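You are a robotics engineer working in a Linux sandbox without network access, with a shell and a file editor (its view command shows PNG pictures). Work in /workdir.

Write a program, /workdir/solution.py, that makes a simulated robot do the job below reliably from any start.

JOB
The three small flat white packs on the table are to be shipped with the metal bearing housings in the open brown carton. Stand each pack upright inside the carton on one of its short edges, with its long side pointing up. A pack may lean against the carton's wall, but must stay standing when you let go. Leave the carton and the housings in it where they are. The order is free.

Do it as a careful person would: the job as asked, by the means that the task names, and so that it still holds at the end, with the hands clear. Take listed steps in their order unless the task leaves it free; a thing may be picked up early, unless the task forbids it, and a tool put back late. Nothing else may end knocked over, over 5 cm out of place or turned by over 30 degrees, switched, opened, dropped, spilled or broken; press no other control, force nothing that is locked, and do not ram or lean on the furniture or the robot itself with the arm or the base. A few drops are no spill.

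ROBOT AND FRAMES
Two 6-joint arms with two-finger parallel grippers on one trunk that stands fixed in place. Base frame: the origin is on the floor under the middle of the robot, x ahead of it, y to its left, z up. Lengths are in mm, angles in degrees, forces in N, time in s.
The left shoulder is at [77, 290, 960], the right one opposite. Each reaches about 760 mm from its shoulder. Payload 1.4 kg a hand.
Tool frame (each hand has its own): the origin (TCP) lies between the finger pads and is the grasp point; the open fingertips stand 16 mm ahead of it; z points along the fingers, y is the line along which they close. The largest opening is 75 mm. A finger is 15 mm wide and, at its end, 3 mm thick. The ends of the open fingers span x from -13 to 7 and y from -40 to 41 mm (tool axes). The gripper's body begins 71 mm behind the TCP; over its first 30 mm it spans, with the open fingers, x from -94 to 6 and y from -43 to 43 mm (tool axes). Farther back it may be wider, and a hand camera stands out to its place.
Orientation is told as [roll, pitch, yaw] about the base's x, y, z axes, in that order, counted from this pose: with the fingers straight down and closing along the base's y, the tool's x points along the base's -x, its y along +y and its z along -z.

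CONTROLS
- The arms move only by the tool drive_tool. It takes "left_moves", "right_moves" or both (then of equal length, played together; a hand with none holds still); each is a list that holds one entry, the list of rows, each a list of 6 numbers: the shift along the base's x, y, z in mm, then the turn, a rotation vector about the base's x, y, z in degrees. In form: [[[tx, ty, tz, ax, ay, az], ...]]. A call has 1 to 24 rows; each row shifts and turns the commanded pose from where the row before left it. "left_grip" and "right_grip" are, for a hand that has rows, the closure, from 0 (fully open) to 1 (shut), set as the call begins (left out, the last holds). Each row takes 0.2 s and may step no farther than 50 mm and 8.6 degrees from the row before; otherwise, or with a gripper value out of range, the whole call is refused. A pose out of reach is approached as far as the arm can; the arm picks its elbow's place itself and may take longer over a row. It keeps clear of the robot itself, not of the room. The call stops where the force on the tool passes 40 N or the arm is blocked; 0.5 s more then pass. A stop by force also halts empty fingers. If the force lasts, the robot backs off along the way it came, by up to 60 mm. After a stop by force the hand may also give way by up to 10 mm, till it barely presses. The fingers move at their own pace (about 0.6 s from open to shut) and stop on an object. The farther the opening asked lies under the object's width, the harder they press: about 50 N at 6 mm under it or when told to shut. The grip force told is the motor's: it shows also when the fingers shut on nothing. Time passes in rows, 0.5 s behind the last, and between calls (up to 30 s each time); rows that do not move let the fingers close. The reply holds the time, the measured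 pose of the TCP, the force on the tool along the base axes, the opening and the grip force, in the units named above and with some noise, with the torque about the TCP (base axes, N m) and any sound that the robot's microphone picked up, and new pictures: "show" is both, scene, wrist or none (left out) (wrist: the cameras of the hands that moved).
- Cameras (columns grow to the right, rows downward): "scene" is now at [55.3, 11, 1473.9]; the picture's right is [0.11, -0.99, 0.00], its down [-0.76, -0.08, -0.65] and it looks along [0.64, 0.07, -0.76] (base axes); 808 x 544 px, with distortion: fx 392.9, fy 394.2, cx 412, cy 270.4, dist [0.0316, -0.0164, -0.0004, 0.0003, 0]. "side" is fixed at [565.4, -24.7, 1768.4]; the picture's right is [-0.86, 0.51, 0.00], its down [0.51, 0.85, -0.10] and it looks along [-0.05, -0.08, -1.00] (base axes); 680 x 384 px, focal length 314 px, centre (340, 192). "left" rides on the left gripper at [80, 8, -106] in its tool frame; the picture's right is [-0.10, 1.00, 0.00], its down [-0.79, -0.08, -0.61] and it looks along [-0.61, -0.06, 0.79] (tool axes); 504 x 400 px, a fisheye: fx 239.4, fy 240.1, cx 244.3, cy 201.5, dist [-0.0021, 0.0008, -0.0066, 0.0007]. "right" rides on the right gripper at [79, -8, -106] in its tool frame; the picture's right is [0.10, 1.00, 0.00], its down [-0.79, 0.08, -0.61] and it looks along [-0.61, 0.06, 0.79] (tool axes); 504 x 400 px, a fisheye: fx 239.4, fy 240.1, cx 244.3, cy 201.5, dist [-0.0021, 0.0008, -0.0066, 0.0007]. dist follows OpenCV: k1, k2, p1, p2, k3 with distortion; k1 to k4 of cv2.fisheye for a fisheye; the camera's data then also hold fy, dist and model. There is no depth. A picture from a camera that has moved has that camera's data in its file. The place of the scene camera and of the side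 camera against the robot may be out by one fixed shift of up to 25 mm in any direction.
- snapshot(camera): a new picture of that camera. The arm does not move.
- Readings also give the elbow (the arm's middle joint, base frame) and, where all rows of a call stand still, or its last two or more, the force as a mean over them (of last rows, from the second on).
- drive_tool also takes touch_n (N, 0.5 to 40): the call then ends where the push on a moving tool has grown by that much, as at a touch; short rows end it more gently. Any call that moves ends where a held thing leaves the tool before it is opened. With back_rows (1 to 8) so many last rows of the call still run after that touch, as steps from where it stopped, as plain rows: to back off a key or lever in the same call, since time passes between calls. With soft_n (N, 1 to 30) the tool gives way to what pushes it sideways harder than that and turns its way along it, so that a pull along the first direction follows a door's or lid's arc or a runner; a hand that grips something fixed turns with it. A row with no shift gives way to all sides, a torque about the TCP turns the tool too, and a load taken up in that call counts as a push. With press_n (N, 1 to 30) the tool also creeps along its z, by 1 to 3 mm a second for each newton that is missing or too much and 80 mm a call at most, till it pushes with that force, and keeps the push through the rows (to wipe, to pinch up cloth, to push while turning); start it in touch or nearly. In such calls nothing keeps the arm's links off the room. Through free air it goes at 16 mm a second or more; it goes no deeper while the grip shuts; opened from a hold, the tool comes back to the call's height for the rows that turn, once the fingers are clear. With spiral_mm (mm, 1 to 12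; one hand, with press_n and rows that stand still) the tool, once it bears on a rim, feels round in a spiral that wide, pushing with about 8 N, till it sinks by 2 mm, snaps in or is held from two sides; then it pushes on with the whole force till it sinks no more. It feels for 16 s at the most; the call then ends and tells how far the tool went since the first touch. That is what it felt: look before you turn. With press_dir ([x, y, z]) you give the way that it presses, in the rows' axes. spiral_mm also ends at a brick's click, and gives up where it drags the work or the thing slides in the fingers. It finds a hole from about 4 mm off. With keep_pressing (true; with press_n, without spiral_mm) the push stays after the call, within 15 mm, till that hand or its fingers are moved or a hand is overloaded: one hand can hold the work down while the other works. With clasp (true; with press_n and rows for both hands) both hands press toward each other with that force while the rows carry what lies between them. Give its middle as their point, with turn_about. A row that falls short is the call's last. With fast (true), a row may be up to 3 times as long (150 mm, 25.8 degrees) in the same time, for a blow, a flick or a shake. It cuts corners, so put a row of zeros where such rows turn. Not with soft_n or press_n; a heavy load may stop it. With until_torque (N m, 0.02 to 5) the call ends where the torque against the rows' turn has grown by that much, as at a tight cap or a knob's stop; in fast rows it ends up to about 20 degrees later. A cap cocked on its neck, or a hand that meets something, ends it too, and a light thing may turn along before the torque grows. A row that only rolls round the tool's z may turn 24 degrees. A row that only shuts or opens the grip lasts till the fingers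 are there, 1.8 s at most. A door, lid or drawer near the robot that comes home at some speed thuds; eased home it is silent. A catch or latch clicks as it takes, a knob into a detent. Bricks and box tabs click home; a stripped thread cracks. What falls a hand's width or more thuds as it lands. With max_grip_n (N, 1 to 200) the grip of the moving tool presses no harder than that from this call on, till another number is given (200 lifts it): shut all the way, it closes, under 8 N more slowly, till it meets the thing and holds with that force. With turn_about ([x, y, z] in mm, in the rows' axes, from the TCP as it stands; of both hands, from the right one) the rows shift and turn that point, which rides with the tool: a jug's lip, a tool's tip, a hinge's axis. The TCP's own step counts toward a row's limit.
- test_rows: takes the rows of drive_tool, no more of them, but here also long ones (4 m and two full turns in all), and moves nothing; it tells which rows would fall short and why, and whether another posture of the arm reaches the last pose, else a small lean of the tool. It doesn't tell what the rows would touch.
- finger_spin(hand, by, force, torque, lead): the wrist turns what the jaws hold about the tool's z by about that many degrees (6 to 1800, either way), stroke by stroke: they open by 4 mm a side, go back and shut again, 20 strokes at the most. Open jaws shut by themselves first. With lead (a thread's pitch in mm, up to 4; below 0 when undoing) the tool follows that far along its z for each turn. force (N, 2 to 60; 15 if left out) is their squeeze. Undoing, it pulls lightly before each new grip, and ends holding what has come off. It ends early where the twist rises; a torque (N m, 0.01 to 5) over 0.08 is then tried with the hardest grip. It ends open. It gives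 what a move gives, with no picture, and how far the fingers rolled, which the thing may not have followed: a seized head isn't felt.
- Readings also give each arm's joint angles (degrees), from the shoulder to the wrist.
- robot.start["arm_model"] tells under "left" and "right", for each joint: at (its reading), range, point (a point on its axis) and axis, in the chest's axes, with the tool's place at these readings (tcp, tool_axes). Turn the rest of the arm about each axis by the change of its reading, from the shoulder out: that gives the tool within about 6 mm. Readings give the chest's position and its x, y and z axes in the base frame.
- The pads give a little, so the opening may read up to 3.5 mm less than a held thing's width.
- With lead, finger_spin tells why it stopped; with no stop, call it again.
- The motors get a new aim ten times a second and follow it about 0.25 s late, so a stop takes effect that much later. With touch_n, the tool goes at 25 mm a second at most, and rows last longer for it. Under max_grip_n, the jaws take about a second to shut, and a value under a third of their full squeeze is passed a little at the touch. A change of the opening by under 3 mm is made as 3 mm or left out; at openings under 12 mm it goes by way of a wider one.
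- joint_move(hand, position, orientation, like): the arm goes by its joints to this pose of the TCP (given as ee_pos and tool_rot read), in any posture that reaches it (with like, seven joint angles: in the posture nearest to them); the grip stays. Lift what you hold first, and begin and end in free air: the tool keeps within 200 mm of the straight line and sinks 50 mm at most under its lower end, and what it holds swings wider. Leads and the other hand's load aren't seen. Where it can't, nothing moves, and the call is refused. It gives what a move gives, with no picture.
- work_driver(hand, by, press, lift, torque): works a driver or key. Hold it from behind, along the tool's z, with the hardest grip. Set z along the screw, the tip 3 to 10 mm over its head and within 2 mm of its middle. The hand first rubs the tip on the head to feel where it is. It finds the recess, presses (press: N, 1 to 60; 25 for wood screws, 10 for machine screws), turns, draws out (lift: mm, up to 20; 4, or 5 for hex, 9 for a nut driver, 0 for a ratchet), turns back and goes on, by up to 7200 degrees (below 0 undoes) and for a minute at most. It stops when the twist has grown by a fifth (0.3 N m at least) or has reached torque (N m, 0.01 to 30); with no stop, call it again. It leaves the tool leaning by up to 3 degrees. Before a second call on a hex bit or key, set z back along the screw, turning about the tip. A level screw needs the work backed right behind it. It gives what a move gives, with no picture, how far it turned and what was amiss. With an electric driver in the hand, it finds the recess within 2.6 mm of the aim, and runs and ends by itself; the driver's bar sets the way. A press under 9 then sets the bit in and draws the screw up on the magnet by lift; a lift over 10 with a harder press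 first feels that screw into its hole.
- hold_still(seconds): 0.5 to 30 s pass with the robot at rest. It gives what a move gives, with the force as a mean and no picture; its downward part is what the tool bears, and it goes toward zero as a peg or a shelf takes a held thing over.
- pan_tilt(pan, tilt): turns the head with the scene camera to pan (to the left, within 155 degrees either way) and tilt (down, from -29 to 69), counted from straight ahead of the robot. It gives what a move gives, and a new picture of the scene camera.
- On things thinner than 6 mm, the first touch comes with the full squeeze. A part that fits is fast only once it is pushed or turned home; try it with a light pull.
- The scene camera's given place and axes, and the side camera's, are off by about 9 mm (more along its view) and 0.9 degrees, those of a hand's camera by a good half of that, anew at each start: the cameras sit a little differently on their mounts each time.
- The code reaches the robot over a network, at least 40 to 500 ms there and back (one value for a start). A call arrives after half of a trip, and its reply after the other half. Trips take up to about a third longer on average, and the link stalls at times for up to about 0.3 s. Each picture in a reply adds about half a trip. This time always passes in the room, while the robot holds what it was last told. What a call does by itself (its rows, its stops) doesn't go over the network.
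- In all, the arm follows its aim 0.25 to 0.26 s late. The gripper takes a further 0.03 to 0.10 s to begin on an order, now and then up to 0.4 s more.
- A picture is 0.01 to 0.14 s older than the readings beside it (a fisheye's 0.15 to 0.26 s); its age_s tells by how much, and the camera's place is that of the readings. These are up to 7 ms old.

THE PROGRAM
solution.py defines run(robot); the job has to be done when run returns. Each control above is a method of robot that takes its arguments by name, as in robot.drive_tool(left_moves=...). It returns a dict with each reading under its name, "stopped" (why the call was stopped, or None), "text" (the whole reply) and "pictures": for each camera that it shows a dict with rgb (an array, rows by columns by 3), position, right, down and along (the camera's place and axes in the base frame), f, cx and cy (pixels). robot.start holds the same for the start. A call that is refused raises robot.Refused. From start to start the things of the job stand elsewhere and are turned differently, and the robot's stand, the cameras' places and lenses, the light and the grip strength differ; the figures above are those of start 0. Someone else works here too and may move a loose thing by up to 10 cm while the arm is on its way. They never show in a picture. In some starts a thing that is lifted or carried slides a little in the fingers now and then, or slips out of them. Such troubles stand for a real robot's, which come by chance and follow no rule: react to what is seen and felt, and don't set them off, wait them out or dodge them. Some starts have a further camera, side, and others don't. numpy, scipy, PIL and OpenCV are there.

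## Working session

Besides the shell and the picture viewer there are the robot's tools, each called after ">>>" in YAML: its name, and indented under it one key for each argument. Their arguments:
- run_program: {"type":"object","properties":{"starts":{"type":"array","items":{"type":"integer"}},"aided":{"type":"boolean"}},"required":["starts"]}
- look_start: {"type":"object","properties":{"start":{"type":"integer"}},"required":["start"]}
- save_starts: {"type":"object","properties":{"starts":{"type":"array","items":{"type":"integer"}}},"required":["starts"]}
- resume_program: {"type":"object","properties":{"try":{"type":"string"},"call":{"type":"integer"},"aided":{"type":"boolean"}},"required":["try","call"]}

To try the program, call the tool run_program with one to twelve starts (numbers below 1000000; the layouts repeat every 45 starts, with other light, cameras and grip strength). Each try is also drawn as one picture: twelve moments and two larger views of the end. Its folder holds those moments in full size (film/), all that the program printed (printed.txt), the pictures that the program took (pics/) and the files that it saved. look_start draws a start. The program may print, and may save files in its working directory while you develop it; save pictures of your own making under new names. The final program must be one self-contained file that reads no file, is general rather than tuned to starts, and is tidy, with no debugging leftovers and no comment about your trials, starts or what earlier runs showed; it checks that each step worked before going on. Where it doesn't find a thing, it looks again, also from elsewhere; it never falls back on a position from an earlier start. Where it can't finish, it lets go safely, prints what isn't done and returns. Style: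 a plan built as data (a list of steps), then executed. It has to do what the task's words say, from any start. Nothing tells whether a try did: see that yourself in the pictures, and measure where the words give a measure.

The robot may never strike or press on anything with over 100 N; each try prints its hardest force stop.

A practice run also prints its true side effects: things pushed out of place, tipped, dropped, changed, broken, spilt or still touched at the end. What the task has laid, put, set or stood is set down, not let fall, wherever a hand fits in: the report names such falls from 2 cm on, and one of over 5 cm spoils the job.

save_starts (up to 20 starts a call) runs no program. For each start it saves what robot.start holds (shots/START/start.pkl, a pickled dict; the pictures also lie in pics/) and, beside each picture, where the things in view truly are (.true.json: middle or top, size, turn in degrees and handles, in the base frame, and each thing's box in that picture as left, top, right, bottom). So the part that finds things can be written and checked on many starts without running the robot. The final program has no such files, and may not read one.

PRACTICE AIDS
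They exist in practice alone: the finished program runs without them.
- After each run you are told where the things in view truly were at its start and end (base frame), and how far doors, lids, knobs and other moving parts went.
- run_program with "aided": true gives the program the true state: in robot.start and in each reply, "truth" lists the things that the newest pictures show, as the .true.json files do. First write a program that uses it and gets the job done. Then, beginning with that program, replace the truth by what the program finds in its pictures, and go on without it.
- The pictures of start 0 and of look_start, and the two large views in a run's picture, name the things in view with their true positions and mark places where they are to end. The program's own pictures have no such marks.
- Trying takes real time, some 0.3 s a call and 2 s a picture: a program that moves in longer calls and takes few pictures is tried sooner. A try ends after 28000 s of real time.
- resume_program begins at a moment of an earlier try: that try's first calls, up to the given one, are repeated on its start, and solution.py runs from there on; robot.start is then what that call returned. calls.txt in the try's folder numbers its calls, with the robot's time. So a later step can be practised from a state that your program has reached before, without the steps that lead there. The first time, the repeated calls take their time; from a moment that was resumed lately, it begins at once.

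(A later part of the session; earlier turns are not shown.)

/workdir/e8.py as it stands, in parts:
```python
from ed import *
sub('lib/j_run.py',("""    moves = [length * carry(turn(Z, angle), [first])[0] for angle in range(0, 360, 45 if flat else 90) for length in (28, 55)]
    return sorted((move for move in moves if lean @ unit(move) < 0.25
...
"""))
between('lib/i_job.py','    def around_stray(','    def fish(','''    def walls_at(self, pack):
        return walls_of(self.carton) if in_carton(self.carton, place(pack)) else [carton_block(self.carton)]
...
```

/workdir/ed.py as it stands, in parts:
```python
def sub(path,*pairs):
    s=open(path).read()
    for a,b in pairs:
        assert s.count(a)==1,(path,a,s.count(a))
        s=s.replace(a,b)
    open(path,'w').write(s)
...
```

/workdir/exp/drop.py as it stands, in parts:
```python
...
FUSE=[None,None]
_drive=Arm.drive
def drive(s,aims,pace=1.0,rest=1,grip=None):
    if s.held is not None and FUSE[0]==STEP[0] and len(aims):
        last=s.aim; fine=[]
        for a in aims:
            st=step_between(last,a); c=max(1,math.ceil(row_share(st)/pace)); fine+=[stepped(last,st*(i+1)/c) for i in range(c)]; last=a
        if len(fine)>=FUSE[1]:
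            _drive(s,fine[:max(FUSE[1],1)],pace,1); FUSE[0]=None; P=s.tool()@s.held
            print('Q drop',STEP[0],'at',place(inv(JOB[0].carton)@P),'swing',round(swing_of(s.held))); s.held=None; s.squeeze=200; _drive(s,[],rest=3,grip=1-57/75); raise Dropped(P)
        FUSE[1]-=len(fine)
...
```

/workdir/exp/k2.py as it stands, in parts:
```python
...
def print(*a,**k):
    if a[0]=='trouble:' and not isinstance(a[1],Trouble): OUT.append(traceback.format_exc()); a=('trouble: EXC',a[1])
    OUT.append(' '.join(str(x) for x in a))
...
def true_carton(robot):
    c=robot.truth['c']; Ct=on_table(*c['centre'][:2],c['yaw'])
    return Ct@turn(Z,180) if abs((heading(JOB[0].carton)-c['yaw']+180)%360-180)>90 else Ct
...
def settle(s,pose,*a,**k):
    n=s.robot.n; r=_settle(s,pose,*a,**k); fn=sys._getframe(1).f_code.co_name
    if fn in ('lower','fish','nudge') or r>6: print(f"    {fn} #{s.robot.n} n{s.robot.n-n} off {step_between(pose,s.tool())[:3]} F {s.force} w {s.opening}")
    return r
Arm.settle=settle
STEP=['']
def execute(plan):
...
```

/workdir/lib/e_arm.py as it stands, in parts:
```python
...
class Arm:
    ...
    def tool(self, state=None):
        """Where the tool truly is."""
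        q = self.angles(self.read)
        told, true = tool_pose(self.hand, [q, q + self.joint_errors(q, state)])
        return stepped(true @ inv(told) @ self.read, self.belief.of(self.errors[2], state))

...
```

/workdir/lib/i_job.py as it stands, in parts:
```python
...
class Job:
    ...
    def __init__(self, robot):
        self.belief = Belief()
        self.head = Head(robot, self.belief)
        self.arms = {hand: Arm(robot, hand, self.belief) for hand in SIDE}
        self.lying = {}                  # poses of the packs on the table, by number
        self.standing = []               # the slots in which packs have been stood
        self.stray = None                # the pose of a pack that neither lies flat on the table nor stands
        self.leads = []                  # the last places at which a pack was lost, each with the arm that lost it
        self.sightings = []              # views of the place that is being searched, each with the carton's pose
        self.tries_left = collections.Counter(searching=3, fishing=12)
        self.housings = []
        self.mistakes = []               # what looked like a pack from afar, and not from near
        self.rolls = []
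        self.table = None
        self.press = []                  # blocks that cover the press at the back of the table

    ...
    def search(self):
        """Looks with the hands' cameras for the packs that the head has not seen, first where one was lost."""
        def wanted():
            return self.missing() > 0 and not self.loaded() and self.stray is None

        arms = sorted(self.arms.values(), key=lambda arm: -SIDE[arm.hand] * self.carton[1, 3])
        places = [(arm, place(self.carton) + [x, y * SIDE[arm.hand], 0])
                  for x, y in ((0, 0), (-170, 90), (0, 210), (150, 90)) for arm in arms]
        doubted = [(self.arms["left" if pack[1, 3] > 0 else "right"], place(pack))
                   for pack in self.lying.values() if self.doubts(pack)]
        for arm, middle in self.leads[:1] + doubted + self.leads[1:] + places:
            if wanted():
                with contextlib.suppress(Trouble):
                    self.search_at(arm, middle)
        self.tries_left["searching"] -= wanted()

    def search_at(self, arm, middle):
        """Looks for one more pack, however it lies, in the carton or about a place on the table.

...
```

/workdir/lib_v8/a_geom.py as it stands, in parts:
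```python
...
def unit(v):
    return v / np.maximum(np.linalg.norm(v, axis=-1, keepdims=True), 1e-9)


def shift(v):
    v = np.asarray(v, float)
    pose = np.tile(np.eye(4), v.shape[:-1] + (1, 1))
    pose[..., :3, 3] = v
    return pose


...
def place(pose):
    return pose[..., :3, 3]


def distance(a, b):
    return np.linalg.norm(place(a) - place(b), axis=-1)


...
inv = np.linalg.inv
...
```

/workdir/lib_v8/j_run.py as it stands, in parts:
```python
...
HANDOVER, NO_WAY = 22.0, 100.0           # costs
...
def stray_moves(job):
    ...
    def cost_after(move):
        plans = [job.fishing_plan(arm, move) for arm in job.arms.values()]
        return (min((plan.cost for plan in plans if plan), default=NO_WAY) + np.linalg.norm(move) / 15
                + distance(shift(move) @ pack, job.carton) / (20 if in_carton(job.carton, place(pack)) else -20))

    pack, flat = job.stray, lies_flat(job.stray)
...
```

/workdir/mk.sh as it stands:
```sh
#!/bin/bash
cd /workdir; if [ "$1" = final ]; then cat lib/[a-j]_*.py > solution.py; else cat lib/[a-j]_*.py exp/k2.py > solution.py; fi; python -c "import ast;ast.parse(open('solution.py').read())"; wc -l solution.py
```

```bash
cd /workdir && python - <<'E'
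from ed import *
sub('lib/i_job.py',
('''        self.rolls = []
''','''        self.vain_moves = []             # ways in which the stray pack could not be drawn
        self.rolls = []
'''),
('''        self.search_at(arm, middle)

    def confirm_slot''','''        self.search_at(arm, middle)
        stuck = self.stray is not None and distance(self.stray, shift(middle)) < 8
        self.vain_moves = self.vain_moves + [unit(place(way[5]) - place(way[4]))] if stuck else []

    def confirm_slot'''))
sub('lib/j_run.py',
('''        return (min((plan.cost for plan in plans if plan), default=NO_WAY) + np.linalg.norm(move) / 15
''','''        return (min((plan.cost for plan in plans if plan), default=NO_WAY) + np.linalg.norm(move) / 15
                + NO_WAY * sum(vain @ unit(move) > 0.8 for vain in job.vain_moves)
'''))
s=open('exp/k2.py').read()
s=s.replace('''STEP=['']''','''_drive=Arm.drive
def drive(s,*a,**k):
    _drive(s,*a,**k)
    ps=[t['centre'] for t in s.reply.get('truth') or [] if t['name']=='blister pack']
    if s.held is not None and ps and 'c' in s.robot.truth:
        e=place(true_carton(s.robot)@inv(JOB[0].carton)@s.tool()@s.held); d=min((np.array(p)-e for p in ps),key=np.linalg.norm)
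        if 16<np.linalg.norm(d)<80: print(f"    DRIFT #{s.robot.n} {sys._getframe(2).f_code.co_name} {d} q3 {s.reply[s.hand+'_joint angles'][3]}")
Arm.drive=drive
STEP=['']''').replace('''F {s.force} w {s.opening}")''','''F {s.force} w {s.opening} q {s.reply[s.hand+'_joint angles'][3]:.0f}")''')
open('exp/k2.py','w').write(s)
E
./mk.sh
```

```text
2326 solution.py
```

>>> run_program:
  starts: [148,203,166,151,97,141,193,186,187,190,191,202]
  aided: true

```text
start 148: the program ran to its end; ended at 673 s after 363 calls; force stops 0; side effects: housing carton was pushed out of place; picture: runs/043_start148/film.png
truly, at the start (base frame, mm): blister pack middle [413.0, -135.0, 758.0], turned -59.0 degrees; housing carton top [625.0, 22.0, 753.0], turned -89.0 degrees; blister pack middle [687.0, 193.0, 758.0], turned 20.0 degrees; blister pack middle [535.0, 326.0, 758.0], turned 98.0 degrees; roll of hazard tape middle [460.0, 425.0, 774.0], turned -90.0 degrees; bearing in the bearing housing middle [599.0, 90.0, 776.0], slid to 0.0 (shut 0.0, open 7.0); bearing housing middle [599.0, 90.0, 763.0], turned -91.0 degrees; bearing in the bearing housing middle [598.0, 18.0, 776.0], slid to 0.0 (shut 0.0, open 7.0); bearing housing middle [598.0, 18.0, 763.0], turned -89.0 degrees; bearing in the bearing housing middle [651.0, 86.0, 776.0], slid to 0.0 (shut 0.0, open 7.0); open carton middle [625.0, 22.0, 806.0], turned -89.0 degrees; bearing housing middle [651.0, 86.0, 763.0], turned -89.0 degrees; bearing in the bearing housing middle [598.0, -42.0, 776.0], slid to 0.0 (shut 0.0, open 7.0); bearing in the bearing housing middle [652.0, 26.0, 776.0], slid to 0.0 (shut 0.0, open 7.0); bearing housing middle [598.0, -42.0, 763.0], turned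 -88.0 degrees; bearing housing middle [652.0, 26.0, 763.0], turned -88.0 degrees
truly, at the end (base frame, mm): blister pack middle [671.0, -69.0, 788.0], turned -69.0 degrees; housing carton top [705.0, 27.0, 753.0], turned -119.0 degrees; blister pack middle [463.0, -47.0, 758.0], turned 2.0 degrees; blister pack middle [634.0, 24.0, 788.0], turned -22.0 degrees; roll of hazard tape middle [460.0, 425.0, 774.0], turned -90.0 degrees
truly, parts that move: bearing in the bearing housing slides from 0 (shut) to 7 (open) mm: 0 at the start, 0 to 0 on the way, 0 at the end
trouble: the pack slipped out of the fingers
trouble: the pack does not hang in the fingers as it should
trouble: the pack does not hang in the fingers as it should
trouble: there is no place left in the carton that a hand can reach
trouble: there is no place left in the carton that a hand can reach
trouble: there is no place left in the carton that a hand can reach
trouble: there is no place left in the carton that a hand can reach
trouble: there is no place left in the carton that a hand can reach
trouble: there is no place left in the carton that a hand can reach
trouble: there is no place left in the carton that a hand can reach
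trouble: there is no place left in the carton that a hand can reach
trouble: there is no place left in the carton that a hand can reach
trouble: there is no place left in the carton that a hand can reach
trouble: there is no place left in the carton that a hand can reach
trouble: there is no place left in the carton that a hand can reach
trouble: there is no place left in the carton that a hand can reach
trouble: there is no place left in the carton that a hand can reach
trouble: there is no place left in the carton that a hand can reach
trouble: there is no place left in the carton that a hand can reach
trouble: there is no place left in the carton that a hand can reach
not done: 1 of the 3 packs could not be seen standing upright in the carton
done ['[100.  17.  38.] 90', '[ 37. -61.  38.] 90']

start 203: the program ran to its end; ended at 1108 s after 471 calls; force stops 0; side effects: none; picture: runs/043_start203/film.png
truly, at the start (base frame, mm): blister pack middle [312.0, -521.0, 758.0], turned 152.0 degrees; housing carton top [465.0, -405.0, 753.0], turned -124.0 degrees; blister pack middle [699.0, -345.0, 758.0], turned -135.0 degrees; blister pack middle [540.0, -195.0, 758.0], turned 76.0 degrees; bearing in the bearing housing middle [406.0, -441.0, 776.0], slid to 0.0 (shut 0.0, open 7.0); bearing in the bearing housing middle [441.0, -392.0, 776.0], slid to 0.0 (shut 0.0, open 7.0); open carton middle [465.0, -405.0, 806.0], turned -124.0 degrees; bearing housing middle [406.0, -441.0, 763.0], turned -123.0 degrees; bearing housing middle [441.0, -392.0, 763.0], turned -124.0 degrees; bearing in the bearing housing middle [483.0, -334.0, 776.0], slid to 0.0 (shut 0.0, open 7.0); bearing housing middle [483.0, -334.0, 763.0], turned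 -126.0 degrees; bearing in the bearing housing middle [489.0, -417.0, 776.0], slid to 0.0 (shut 0.0, open 7.0); bearing in the bearing housing middle [454.0, -475.0, 776.0], slid to 0.0 (shut 0.0, open 7.0); bearing housing middle [489.0, -417.0, 763.0], turned -124.0 degrees; bearing housing middle [454.0, -475.0, 763.0], turned -125.0 degrees; bearing in the bearing housing middle [523.0, -368.0, 776.0], slid to 0.0 (shut 0.0, open 7.0)
truly, at the end (base frame, mm): blister pack middle [537.0, -338.0, 788.0], turned 108.0 degrees; housing carton top [465.0, -405.0, 753.0], turned -124.0 degrees; blister pack middle [453.0, -320.0, 788.0], turned 108.0 degrees; blister pack middle [386.0, -424.0, 788.0], turned -72.0 degrees; bearing in the bearing housing middle [407.0, -442.0, 776.0], slid to 0.0 (shut 0.0, open 7.0); bearing housing middle [407.0, -442.0, 763.0], turned -125.0 degrees; bearing in the bearing housing middle [441.0, -392.0, 776.0], slid to 0.0 (shut 0.0, open 7.0); bearing in the bearing housing middle [455.0, -475.0, 776.0], slid to 0.0 (shut 0.0, open 7.0); open carton middle [465.0, -405.0, 806.0], turned -124.0 degrees; bearing housing middle [441.0, -392.0, 763.0], turned -124.0 degrees; bearing housing middle [455.0, -475.0, 763.0], turned -125.0 degrees; servo press left start button middle [497.0, -655.0, 960.0], slid to -0.0 (shut 0.0, open 5.0); bearing in the bearing housing middle [490.0, -418.0, 776.0], slid to 0.0 (shut 0.0, open 7.0); bearing housing middle [490.0, -418.0, 763.0], turned -124.0 degrees; bearing in the bearing housing middle [483.0, -335.0, 776.0], slid to 0.0 (shut 0.0, open 7.0); bearing housing middle [483.0, -335.0, 763.0], turned -126.0 degrees
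truly, parts that move: bearing in the bearing housing slides from 0 (shut) to 7 (open) mm: 0 at the start, 0 to 0 on the way, 0 at the end; servo press left start button slides from 0 (shut) to 5 (open) mm: -0 at the start, -0 to -0 on the way, -0 at the end
trouble: a pack stands too near the place that was meant for the next one
trouble: the right hand has no way to grip the pack
trouble: the pack slipped out of the fingers
trouble: the right hand has no way to grip the pack
trouble: the right hand has no way to grip the pack
trouble: the right hand has no way to grip the pack
trouble: the right hand has no way to grip the pack
trouble: the right hand has no way to grip the pack
trouble: the right hand does not see the pack where it was
trouble: the right hand has no way to grip the pack
trouble: the right hand has no way to grip the pack
trouble: the right hand has no way to grip the pack
trouble: the right hand has no way to grip the pack
trouble: the right hand has no way to grip the pack
trouble: the pack has been moved
trouble: the pack slipped out of the fingers
done ['[64. 57. 38.] 90', '[-60.  55.  38.] 90', '[ 96. -22.  38.] 90']

start 166: the program ran to its end; ended at 497 s after 289 calls; force stops 0; side effects: none; picture: runs/043_start166/film.png
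truly, at the start (base frame, mm): blister pack middle [573.0, -216.0, 758.0], turned 173.0 degrees; housing carton top [637.0, -31.0, 753.0], turned -147.0 degrees; blister pack middle [749.0, 200.0, 758.0], turned -90.0 degrees; blister pack middle [659.0, 206.0, 758.0], turned -172.0 degrees; roll of hazard tape middle [554.0, 375.0, 774.0], turned -90.0 degrees; bearing in the bearing housing middle [569.0, -42.0, 776.0], slid to 0.0 (shut 0.0, open 7.0); bearing housing middle [569.0, -42.0, 763.0], turned -146.0 degrees; bearing in the bearing housing middle [620.0, -10.0, 776.0], slid to 0.0 (shut 0.0, open 7.0)
truly, at the end (base frame, mm): blister pack middle [566.0, -92.0, 788.0], turned -100.0 degrees; housing carton top [644.0, -27.0, 753.0], turned -147.0 degrees; blister pack middle [613.0, 19.0, 788.0], turned -100.0 degrees; blister pack middle [664.0, -84.0, 788.0], turned -100.0 degrees; roll of hazard tape middle [554.0, 375.0, 774.0], turned -90.0 degrees
truly, parts that move: bearing in the bearing housing slides from 0 (shut) to 7 (open) mm: 0 at the start, 0 to 0 on the way, 0 at the end
trouble: the right hand does not see the pack where it was
trouble: the left hand does not see the pack where it was
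trouble: the pack does not hang in the fingers as it should
done ['[-101.  -12.   38.] 90', '[-14. -59.  38.] 90', '[-1. 55. 38.] 90']

start 151: the program ran to its end; ended at 579 s after 322 calls; force stops 0; side effects: none; picture: runs/043_start151/film.png
truly, at the start (base frame, mm): blister pack middle [701.0, -260.0, 758.0], turned 162.0 degrees; housing carton top [638.0, -90.0, 753.0], turned -167.0 degrees; blister pack middle [754.0, 150.0, 758.0], turned -90.0 degrees; blister pack middle [664.0, 243.0, 758.0], turned -83.0 degrees; roll of hazard tape middle [559.0, 325.0, 774.0], turned -90.0 degrees; bearing in the bearing housing middle [570.0, -78.0, 776.0], slid to 0.0 (shut 0.0, open 7.0); bearing housing middle [570.0, -78.0, 763.0], turned -165.0 degrees; bearing in the bearing housing middle [629.0, -64.0, 776.0], slid to 0.0 (shut 0.0, open 7.0); bearing housing middle [629.0, -64.0, 763.0], turned -166.0 degrees; open carton middle [638.0, -90.0, 806.0], turned -167.0 degrees; bearing in the bearing housing middle [583.0, -135.0, 776.0], slid to 0.0 (shut 0.0, open 7.0); bearing housing middle [583.0, -135.0, 763.0], turned -168.0 degrees; bearing in the bearing housing middle [699.0, -50.0, 776.0], slid to 0.0 (shut 0.0, open 7.0); bearing in the bearing housing middle [648.0, -116.0, 776.0], slid to 0.0 (shut 0.0, open 7.0); bearing housing middle [699.0, -50.0, 763.0], turned -169.0 degrees
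truly, at the end (base frame, mm): blister pack middle [538.0, -100.0, 788.0], turned -149.0 degrees; housing carton top [638.0, -90.0, 753.0], turned -167.0 degrees; blister pack middle [599.0, -42.0, 788.0], turned 109.0 degrees; blister pack middle [639.0, -150.0, 788.0], turned -149.0 degrees; roll of hazard tape middle [559.0, 325.0, 774.0], turned -90.0 degrees
truly, parts that move: bearing in the bearing housing slides from 0 (shut) to 7 (open) mm: 0 at the start, 0 to 0 on the way, 0 at the end; servo press left start button slides from 0 (shut) to 5 (open) mm: -0 at the start, -0 to -0 on the way, -0 at the end
trouble: the right hand does not get down to the pack
trouble: the right hand does not see the pack where it was
trouble: the right hand does not get down to the pack
done ['[-100.   13.   38.] 90', '[-13. -59.  38.] 90', '[-27.  56.  38.] 90']

start 97: the program ran to its end; ended at 620 s after 332 calls; force stops 0; side effects: none; picture: runs/043_start97/film.png
truly, at the start (base frame, mm): blister pack middle [600.0, -212.0, 758.0], turned -3.0 degrees; housing carton top [623.0, 28.0, 753.0], turned -23.0 degrees; blister pack middle [650.0, 217.0, 758.0], turned 38.0 degrees; blister pack middle [535.0, 241.0, 758.0], turned 37.0 degrees; roll of hazard tape middle [492.0, 375.0, 774.0], turned -90.0 degrees; bearing in the bearing housing middle [575.0, 77.0, 776.0], slid to 0.0 (shut 0.0, open 7.0); bearing in the bearing housing middle [550.0, 31.0, 776.0], slid to 0.0 (shut 0.0, open 7.0); bearing housing middle [575.0, 77.0, 763.0], turned -23.0 degrees; bearing housing middle [550.0, 31.0, 763.0], turned -25.0 degrees; open carton middle [623.0, 28.0, 806.0], turned -23.0 degrees; bearing in the bearing housing middle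 [630.0, 55.0, 776.0], slid to 0.0 (shut 0.0, open 7.0); bearing housing middle [630.0, 55.0, 763.0], turned -22.0 degrees; bearing in the bearing housing middle [615.0, 2.0, 776.0], slid to 0.0 (shut 0.0, open 7.0); bearing housing middle [615.0, 2.0, 763.0], turned -23.0 degrees
truly, at the end (base frame, mm): blister pack middle [638.0, 80.0, 788.0], turned -60.0 degrees; housing carton top [620.0, 26.0, 753.0], turned -21.0 degrees; blister pack middle [596.0, -25.0, 788.0], turned -60.0 degrees; blister pack middle [533.0, 79.0, 788.0], turned -60.0 degrees; roll of hazard tape middle [492.0, 375.0, 774.0], turned -90.0 degrees
truly, parts that move: bearing in the bearing housing slides from 0 (shut) to 7 (open) mm: 0 at the start, 0 to 0 on the way, 0 at the end; servo press left start button slides from 0 (shut) to 5 (open) mm: -0 at the start, -0 to -0 on the way, -0 at the end
trouble: the left hand does not see the pack where it was
trouble: no pack is seen standing where it was put
trouble: the right hand missed the fallen pack
trouble: the left hand is held up on its way into the carton
done ['[-3. 57. 38.] 90', '[ -4. -56.  38.] 90', '[-100.   18.   38.] 90']

start 141: the program ran to its end; ended at 563 s after 350 calls; force stops 0; side effects: none; picture: runs/043_start141/film.png
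truly, at the start (base frame, mm): blister pack middle [473.0, -140.0, 758.0], turned 63.0 degrees; housing carton top [642.0, 24.0, 753.0], turned 92.0 degrees; blister pack middle [659.0, 265.0, 758.0], turned -154.0 degrees; blister pack middle [510.0, 219.0, 758.0], turned 3.0 degrees; roll of hazard tape middle [478.0, 375.0, 774.0], turned -90.0 degrees; bearing in the bearing housing middle [609.0, 87.0, 776.0], slid to 0.0 (shut 0.0, open 7.0); bearing housing middle [609.0, 87.0, 763.0], turned 91.0 degrees; bearing in the bearing housing middle [615.0, 19.0, 776.0], slid to 0.0 (shut 0.0, open 7.0); bearing housing middle [615.0, 19.0, 763.0], turned 92.0 degrees; open carton middle [642.0, 24.0, 806.0], turned 92.0 degrees
truly, at the end (base frame, mm): blister pack middle [582.0, -7.0, 788.0], turned 34.0 degrees; housing carton top [641.0, 24.0, 753.0], turned 93.0 degrees; blister pack middle [648.0, 125.0, 788.0], turned -145.0 degrees; blister pack middle [676.0, -74.0, 808.0], turned 91.0 degrees; roll of hazard tape middle [478.0, 375.0, 774.0], turned -90.0 degrees
truly, parts that move: bearing in the bearing housing slides from 0 (shut) to 7 (open) mm: 0 at the start, 0 to 0 on the way, 0 at the end; servo press left start button slides from 0 (shut) to 5 (open) mm: -0 at the start, -0 to -0 on the way, -0 at the end
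trouble: no pack is seen standing where it was put
trouble: the left hand does not see the pack where it was
trouble: the left hand is held up on its way into the carton
trouble: no pack is seen standing where it was put
done ['[ 28. -61.  38.] 90', '[-100.   12.   38.] 90', '[100.  30.  58.] 88']

start 193: the program ran to its end; ended at 686 s after 333 calls; force stops 0; side effects: housing carton was pushed out of place; picture: runs/043_start193/film.png
truly, at the start (base frame, mm): blister pack middle [413.0, -135.0, 758.0], turned -59.0 degrees; housing carton top [625.0, 22.0, 753.0], turned -89.0 degrees; blister pack middle [687.0, 193.0, 758.0], turned 20.0 degrees; blister pack middle [535.0, 326.0, 758.0], turned 98.0 degrees; roll of hazard tape middle [460.0, 425.0, 774.0], turned -90.0 degrees; bearing in the bearing housing middle [599.0, 90.0, 776.0], slid to 0.0 (shut 0.0, open 7.0); bearing housing middle [599.0, 90.0, 763.0], turned -91.0 degrees; bearing in the bearing housing middle [651.0, 86.0, 776.0], slid to 0.0 (shut 0.0, open 7.0); bearing in the bearing housing middle [598.0, 19.0, 776.0], slid to 0.0 (shut 0.0, open 7.0); bearing housing middle [651.0, 86.0, 763.0], turned -89.0 degrees; bearing housing middle [598.0, 19.0, 763.0], turned -89.0 degrees; open carton middle [625.0, 22.0, 806.0], turned -89.0 degrees; bearing in the bearing housing middle [652.0, 26.0, 776.0], slid to 0.0 (shut 0.0, open 7.0); bearing housing middle [652.0, 26.0, 763.0], turned -88.0 degrees; bearing in the bearing housing middle [598.0, -42.0, 776.0], slid to 0.0 (shut 0.0, open 7.0); bearing housing middle [598.0, -42.0, 763.0], turned -88.0 degrees
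truly, at the end (base frame, mm): 
truly, parts that move: bearing in the bearing housing slides from 0 (shut) to 7 (open) mm: 0 at the start, 0 to 0 on the way, 0 at the end
trouble: the pack does not hang in the fingers as it should
trouble: the left hand is held up on its way into the carton
trouble: the pack does not hang in the fingers as it should
trouble: the left hand cannot get the pack down to the table
trouble: the left hand cannot get the pack down to the table
trouble: the left hand cannot get the pack down to the table
trouble: the left hand does not see the pack where it was
trouble: the pack does not hang in the fingers as it should
trouble: there is no place left in the carton that a hand can reach
trouble: there is no place left in the carton that a hand can reach
trouble: there is no place left in the carton that a hand can reach
trouble: there is no place left in the carton that a hand can reach
trouble: there is no place left in the carton that a hand can reach
trouble: there is no place left in the carton that a hand can reach
trouble: there is no place left in the carton that a hand can reach
trouble: there is no place left in the carton that a hand can reach
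trouble: there is no place left in the carton that a hand can reach
trouble: there is no place left in the carton that a hand can reach
trouble: there is no place left in the carton that a hand can reach
trouble: there is no place left in the carton that a hand can reach
not done: 3 of the 3 packs could not be seen standing upright in the carton
done []

start 186: the program ran to its end; ended at 778 s after 400 calls; force stops 0; side effects: none; picture: runs/043_start186/film.png
truly, at the start (base frame, mm): blister pack middle [473.0, -140.0, 758.0], turned 63.0 degrees; housing carton top [642.0, 24.0, 753.0], turned 92.0 degrees; blister pack middle [659.0, 265.0, 758.0], turned -154.0 degrees; blister pack middle [510.0, 219.0, 758.0], turned 3.0 degrees; roll of hazard tape middle [478.0, 375.0, 774.0], turned -90.0 degrees; bearing in the bearing housing middle [609.0, 87.0, 776.0], slid to 0.0 (shut 0.0, open 7.0); bearing housing middle [609.0, 87.0, 763.0], turned 91.0 degrees; bearing in the bearing housing middle [615.0, 19.0, 776.0], slid to 0.0 (shut 0.0, open 7.0); bearing housing middle [615.0, 19.0, 763.0], turned 92.0 degrees; open carton middle [642.0, 24.0, 806.0], turned 92.0 degrees; bearing in the bearing housing middle [668.0, 88.0, 776.0], slid to 0.0 (shut 0.0, open 7.0); bearing housing middle [668.0, 88.0, 763.0], turned 93.0 degrees
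truly, at the end (base frame, mm): blister pack middle [584.0, -19.0, 788.0], turned -13.0 degrees; housing carton top [644.0, 24.0, 753.0], turned 91.0 degrees; blister pack middle [682.0, 125.0, 788.0], turned 167.0 degrees; blister pack middle [583.0, 54.0, 788.0], turned 42.0 degrees; roll of hazard tape middle [478.0, 375.0, 774.0], turned -90.0 degrees
truly, parts that move: bearing in the bearing housing slides from 0 (shut) to 7 (open) mm: 0 at the start, 0 to 0 on the way, 0 at the end
trouble: no pack is seen standing where it was put
trouble: the left hand does not see the pack where it was
trouble: the left hand is held up on its way into the carton
trouble: the pack does not hang in the fingers as it should
trouble: no pack is seen standing where it was put
done ['[ 42. -61.  38.] 90', '[-100.   40.   38.] 90', '[-31. -60.  38.] 90']

start 187: the program ran to its end; ended at 1502 s after 703 calls; force stops 0; side effects: none; picture: runs/043_start187/film.png
truly, at the start (base frame, mm): blister pack middle [600.0, -212.0, 758.0], turned -3.0 degrees; housing carton top [623.0, 28.0, 753.0], turned -23.0 degrees; blister pack middle [650.0, 217.0, 758.0], turned 38.0 degrees; blister pack middle [535.0, 241.0, 758.0], turned 37.0 degrees; roll of hazard tape middle [492.0, 375.0, 774.0], turned -90.0 degrees; bearing in the bearing housing middle [575.0, 77.0, 776.0], slid to 0.0 (shut 0.0, open 7.0); bearing in the bearing housing middle [550.0, 31.0, 776.0], slid to 0.0 (shut 0.0, open 7.0); bearing housing middle [575.0, 77.0, 763.0], turned -23.0 degrees; bearing housing middle [550.0, 31.0, 763.0], turned -25.0 degrees; open carton middle [623.0, 28.0, 806.0], turned -23.0 degrees; bearing in the bearing housing middle [630.0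, 55.0, 776.0], slid to 0.0 (shut 0.0, open 7.0); bearing housing middle [630.0, 55.0, 763.0], turned -22.0 degrees; bearing in the bearing housing middle [615.0, 2.0, 776.0], slid to 0.0 (shut 0.0, open 7.0); bearing housing middle [615.0, 2.0, 763.0], turned -23.0 degrees
truly, at the end (base frame, mm): blister pack middle [585.0, 56.0, 774.0], turned -26.0 degrees; housing carton top [648.0, 31.0, 753.0], turned -19.0 degrees; blister pack middle [661.0, 91.0, 788.0], turned -113.0 degrees; blister pack middle [629.0, -22.0, 788.0], turned 47.0 degrees; roll of hazard tape middle [492.0, 375.0, 774.0], turned -90.0 degrees
truly, parts that move: bearing in the bearing housing slides from 0 (shut) to 7 (open) mm: 0 at the start, 0 to 0 on the way, 0 at the end; servo press left start button slides from 0 (shut) to 5 (open) mm: -0 at the start, -0 to -0 on the way, -0 at the end
trouble: the right hand does not see the pack where it was
trouble: the pack slipped out of the fingers
trouble: the pack slipped out of the fingers
trouble: the right hand cannot line up with the carton
trouble: no pack is seen standing where it was put
trouble: the left hand has no way to grip the fallen pack
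trouble: the left hand has no way to grip the fallen pack
not done: 1 of the 3 packs could not be seen standing upright in the carton
done ['[-68.   3.  24.] 143', '[-7. 61. 38.] 90', '[ -1. -56.  38.] 90']

start 190: the program ran to its end; ended at 357 s after 229 calls; force stops 0; side effects: none; picture: runs/043_start190/film.png
truly, at the start (base frame, mm): blister pack middle [515.0, -207.0, 758.0], turned -128.0 degrees; housing carton top [578.0, -23.0, 753.0], turned 32.0 degrees; blister pack middle [599.0, 211.0, 758.0], turned 168.0 degrees; blister pack middle [494.0, 226.0, 758.0], turned -19.0 degrees; roll of hazard tape middle [431.0, 375.0, 774.0], turned -90.0 degrees; bearing in the bearing housing middle [510.0, -33.0, 776.0], slid to 0.0 (shut 0.0, open 7.0); bearing housing middle [510.0, -33.0, 763.0], turned 32.0 degrees; bearing in the bearing housing middle [561.0, -2.0, 776.0], slid to 0.0 (shut 0.0, open 7.0); bearing housing middle [561.0, -2.0, 763.0], turned 32.0 degrees; open carton middle [578.0, -23.0, 806.0], turned 32.0 degrees; bearing in the bearing housing middle [616.0, 37.0, 776.0], slid to 0.0 (shut 0.0, open 7.0); bearing housing middle [616.0, 37.0, 763.0], turned 31.0 degrees; bearing in the bearing housing middle [533.0, -80.0, 776.0], slid to 0.0 (shut 0.0, open 7.0); bearing housing middle [533.0, -80.0, 763.0], turned 30.0 degrees; bearing in the bearing housing middle [595.0, -45.0, 776.0], slid to 0.0 (shut 0.0, open 7.0); bearing housing middle [595.0, -45.0, 763.0], turned 32.0 degrees
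truly, at the end (base frame, mm): blister pack middle [579.0, -87.0, 788.0], turned 179.0 degrees; housing carton top [578.0, -23.0, 753.0], turned 32.0 degrees; blister pack middle [484.0, -50.0, 788.0], turned 179.0 degrees; blister pack middle [518.0, 5.0, 788.0], turned -1.0 degrees; roll of hazard tape middle [431.0, 375.0, 774.0], turned -90.0 degrees
truly, parts that move: bearing in the bearing housing slides from 0 (shut) to 7 (open) mm: 0 at the start, 0 to 0 on the way, 0 at the end; servo press left start button slides from 0 (shut) to 5 (open) mm: -0 at the start, -0 to -0 on the way, -0 at the end
trouble: the pack has been moved
trouble: a pack stands too near the place that was meant for the next one
done ['[-33. -55.  38.] 90', '[-36.  56.  38.] 90', '[-94.  27.  38.] 90']

start 191: the program ran to its end; ended at 931 s after 486 calls; force stops 0; side effects: none; picture: runs/043_start191/film.png
truly, at the start (base frame, mm): blister pack middle [636.0, -196.0, 758.0], turned 88.0 degrees; housing carton top [568.0, -21.0, 753.0], turned 20.0 degrees; blister pack middle [760.0, 200.0, 758.0], turned -90.0 degrees; blister pack middle [578.0, 175.0, 758.0], turned 30.0 degrees; roll of hazard tape middle [565.0, 375.0, 774.0], turned -90.0 degrees; bearing in the bearing housing middle [499.0, -17.0, 776.0], slid to 0.0 (shut 0.0, open 7.0); bearing housing middle [499.0, -17.0, 763.0], turned 20.0 degrees; bearing in the bearing housing middle [555.0, 3.0, 776.0], slid to 0.0 (shut 0.0, open 7.0); bearing housing middle [555.0, 3.0, 763.0], turned 20.0 degrees; open carton middle [568.0, -21.0, 806.0], turned 20.0 degrees; bearing in the bearing housing middle [618.0, 29.0, 776.0], slid to 0.0 (shut 0.0, open 7.0); bearing housing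 middle [618.0, 29.0, 763.0], turned 19.0 degrees; bearing in the bearing housing middle [512.0, -68.0, 776.0], slid to 0.0 (shut 0.0, open 7.0); bearing housing middle [512.0, -68.0, 763.0], turned 18.0 degrees; bearing in the bearing housing middle [580.0, -46.0, 776.0], slid to 0.0 (shut 0.0, open 7.0); bearing housing middle [580.0, -46.0, 763.0], turned 20.0 degrees
truly, at the end (base frame, mm): blister pack middle [549.0, -87.0, 788.0], turned -8.0 degrees; housing carton top [568.0, -21.0, 753.0], turned 20.0 degrees; blister pack middle [519.0, 20.0, 788.0], turned -8.0 degrees; blister pack middle [470.0, -34.0, 788.0], turned -8.0 degrees; roll of hazard tape middle [565.0, 375.0, 774.0], turned -90.0 degrees
truly, parts that move: bearing in the bearing housing slides from 0 (shut) to 7 (open) mm: 0 at the start, 0 to 0 on the way, 0 at the end; servo press left start button slides from 0 (shut) to 5 (open) mm: -0 at the start, -0 to -0 on the way, -0 at the end
trouble: the pack does not hang in the fingers as it should
trouble: the left hand does not see the pack where it was
trouble: the left hand does not see the pack where it was
done ['[-40. -56.  38.] 90', '[-32.  55.  38.] 90', '[-97.  21.  38.] 90']

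start 202: the program ran to its end; ended at 670 s after 305 calls; force stops 0; side effects: none; picture: runs/043_start202/film.png
truly, at the start (base frame, mm): blister pack middle [351.0, -129.0, 758.0], turned -5.0 degrees; housing carton top [391.0, 41.0, 753.0], turned -88.0 degrees; blister pack middle [591.0, 293.0, 758.0], turned 177.0 degrees; blister pack middle [459.0, 292.0, 758.0], turned 42.0 degrees; bearing in the bearing housing middle [365.0, -23.0, 776.0], slid to 0.0 (shut 0.0, open 7.0); bearing in the bearing housing middle [364.0, 37.0, 776.0], slid to 0.0 (shut 0.0, open 7.0); open carton middle [391.0, 41.0, 806.0], turned -88.0 degrees; bearing housing middle [365.0, -23.0, 763.0], turned -87.0 degrees; bearing housing middle [364.0, 37.0, 763.0], turned -88.0 degrees; bearing in the bearing housing middle [364.0, 109.0, 776.0], slid to 0.0 (shut 0.0, open 7.0); bearing in the bearing housing middle [424.0, -22.0, 776.0], slid to 0.0 (shut 0.0, open 7.0); bearing in the bearing housing middle [418.0, 46.0, 776.0], slid to 0.0 (shut 0.0, open 7.0); bearing housing middle [364.0, 109.0, 763.0], turned -90.0 degrees; bearing housing middle [424.0, -22.0, 763.0], turned -89.0 degrees; bearing housing middle [418.0, 46.0, 763.0], turned -87.0 degrees; bearing in the bearing housing middle [416.0, 105.0, 776.0], slid to 0.0 (shut 0.0, open 7.0)
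truly, at the end (base frame, mm): blister pack middle [335.0, 93.0, 788.0], turned -176.0 degrees; housing carton top [391.0, 41.0, 753.0], turned -88.0 degrees; blister pack middle [407.0, 138.0, 788.0], turned 137.0 degrees; blister pack middle [337.0, 21.0, 788.0], turned -43.0 degrees; roll of hazard tape middle [355.0, 418.0, 774.0], turned -90.0 degrees; bearing in the bearing housing middle [363.0, 109.0, 776.0], slid to 0.0 (shut 0.0, open 7.0); bearing housing middle [363.0, 109.0, 763.0], turned -88.0 degrees; bearing in the bearing housing middle [416.0, 103.0, 776.0], slid to 0.0 (shut 0.0, open 7.0); bearing housing middle [416.0, 103.0, 763.0], turned -88.0 degrees
truly, parts that move: bearing in the bearing housing slides from 0 (shut) to 7 (open) mm: 0 at the start, 0 to 0 on the way, 0 at the end
trouble: the pack slipped out of the fingers
done ['[-54. -54.  38.] 90', '[-96.  19.  38.] 90', '[ 18. -55.  38.] 90']
```

```bash
cd /workdir && ls && wc -l lib/* && cat mk.sh sg.sh lg.sh && ls runs | tail -30
```

```text
dev.py
e1.py
e2.py
e3.py
e4.py
e5.py
e6.py
e7.py
e8.py
ed.py
exp
feas.py
g1.py
g2.py
g3.py
gam.py
kin0.py
layouts.py
lg.sh
lib
lib_v1
lib_v2
lib_v3
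lib_v4
lib_v5
lib_v6
lib_v7
lib_v8
mk.sh
mont.py
pics
runs
sg.sh
shots
showlog.py
sl.py
solution.py
src
start0
summ.py
summ.txt
summ2.py
t1.py
t10.py
t11.py
t12.py
t13.py
t14.py
t15.py
t16.py
t17.py
t18.py
t19.py
t2.py
t20.py
t21.py
t22.py
t23.py
t24.py
t25.py
t26.py
t27.py
t28.py
t29.py
t3.py
t30.py
t31.py
t32.py
t33.py
t34.py
t35.py
t36.py
t37.py
t38.py
t39.py
t4.py
t40.py
t41.py
t42.py
t43.py
t44.py
t45.py
t46.py
t47.py
t48.py
t49.py
t4b.py
t5.py
t50.py
t51.py
t52.py
t53.py
t54.py
t55.py
t56.py
t57.py
t58.py
t59.py
t6.py
t60.py
t61.py
t62.py
t63.py
t64.py
t65.py
t66.py
t67.py
t68.py
t69.py
t7.py
t70.py
t71.py
t72.py
t73.py
t74.py
t75.py
t76.py
t77.py
t78.py
t79.py
t8.py
t80.py
t81.py
t82.py
t83.py
t84.py
t85.py
t86.py
t87.py
t9.py
t_card.py
t_ik.py
v
   152 lib/a_geom.py
   159 lib/b_cam.py
   192 lib/c_find.py
    54 lib/d_belief.py
   195 lib/e_arm.py
   181 lib/f_see.py
    97 lib/g_room.py
   114 lib/g_stray.py
   363 lib/h_plan.py
   545 lib/i_job.py
   158 lib/j_run.py
  2210 total
#!/bin/bash
cd /workdir; if [ "$1" = final ]; then cat lib/[a-j]_*.py > solution.py; else cat lib/[a-j]_*.py exp/k2.py > solution.py; fi; python -c "import ast;ast.parse(open('solution.py').read())"; wc -l solution.py
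#!/bin/bash
# sg.sh run start from to : compact story
grep -n "" /workdir/runs/$1_start$2/log.txt | sed -n "${3:-1},${4:-9999}p" | grep -v -E "\] carton|tips |housings|survey the|orient|lower #|plan_pivot|check that|${X:-ZZZ}" | sed -E 's/est\(c\) //; s/true-est/e/; s/ +/ /g; s/\[ /[/g; s/the //g; s/\.0( |$)/\1/g; s/([0-9])\.[0-9]?([] ])/\1\2/g; s/ t[0-9]+ / /; s/(grip pack) with (left|right) hand/\1/; s/ hand=.*//; s/ (arch|slope|inward|drop|rest)=[-0-9]+//g' | cut -c1-${W:-130}
#!/bin/bash
# lg.sh run start pattern before after
grep -n -B${4:-4} -A${5:-0} -E "$3" /workdir/runs/$1_start$2/log.txt | sed -E 's/est\(c\) //; s/ +/ /g; s/\[ /[/g; s/the //g; s/\.0( |$)/\1/g' | cut -c1-${W:-170}
036_start55
037_start100
037_start135
037_start141
037_start146
037_start148
037_start151
037_start157
037_start165
037_start166
037_start173
037_start203
037_start97
038_start141
039_start141
040_start141
041_start141
042_start141
043_start141
043_start148
043_start151
043_start166
043_start186
043_start187
043_start190
043_start191
043_start193
043_start202
043_start203
043_start97
```

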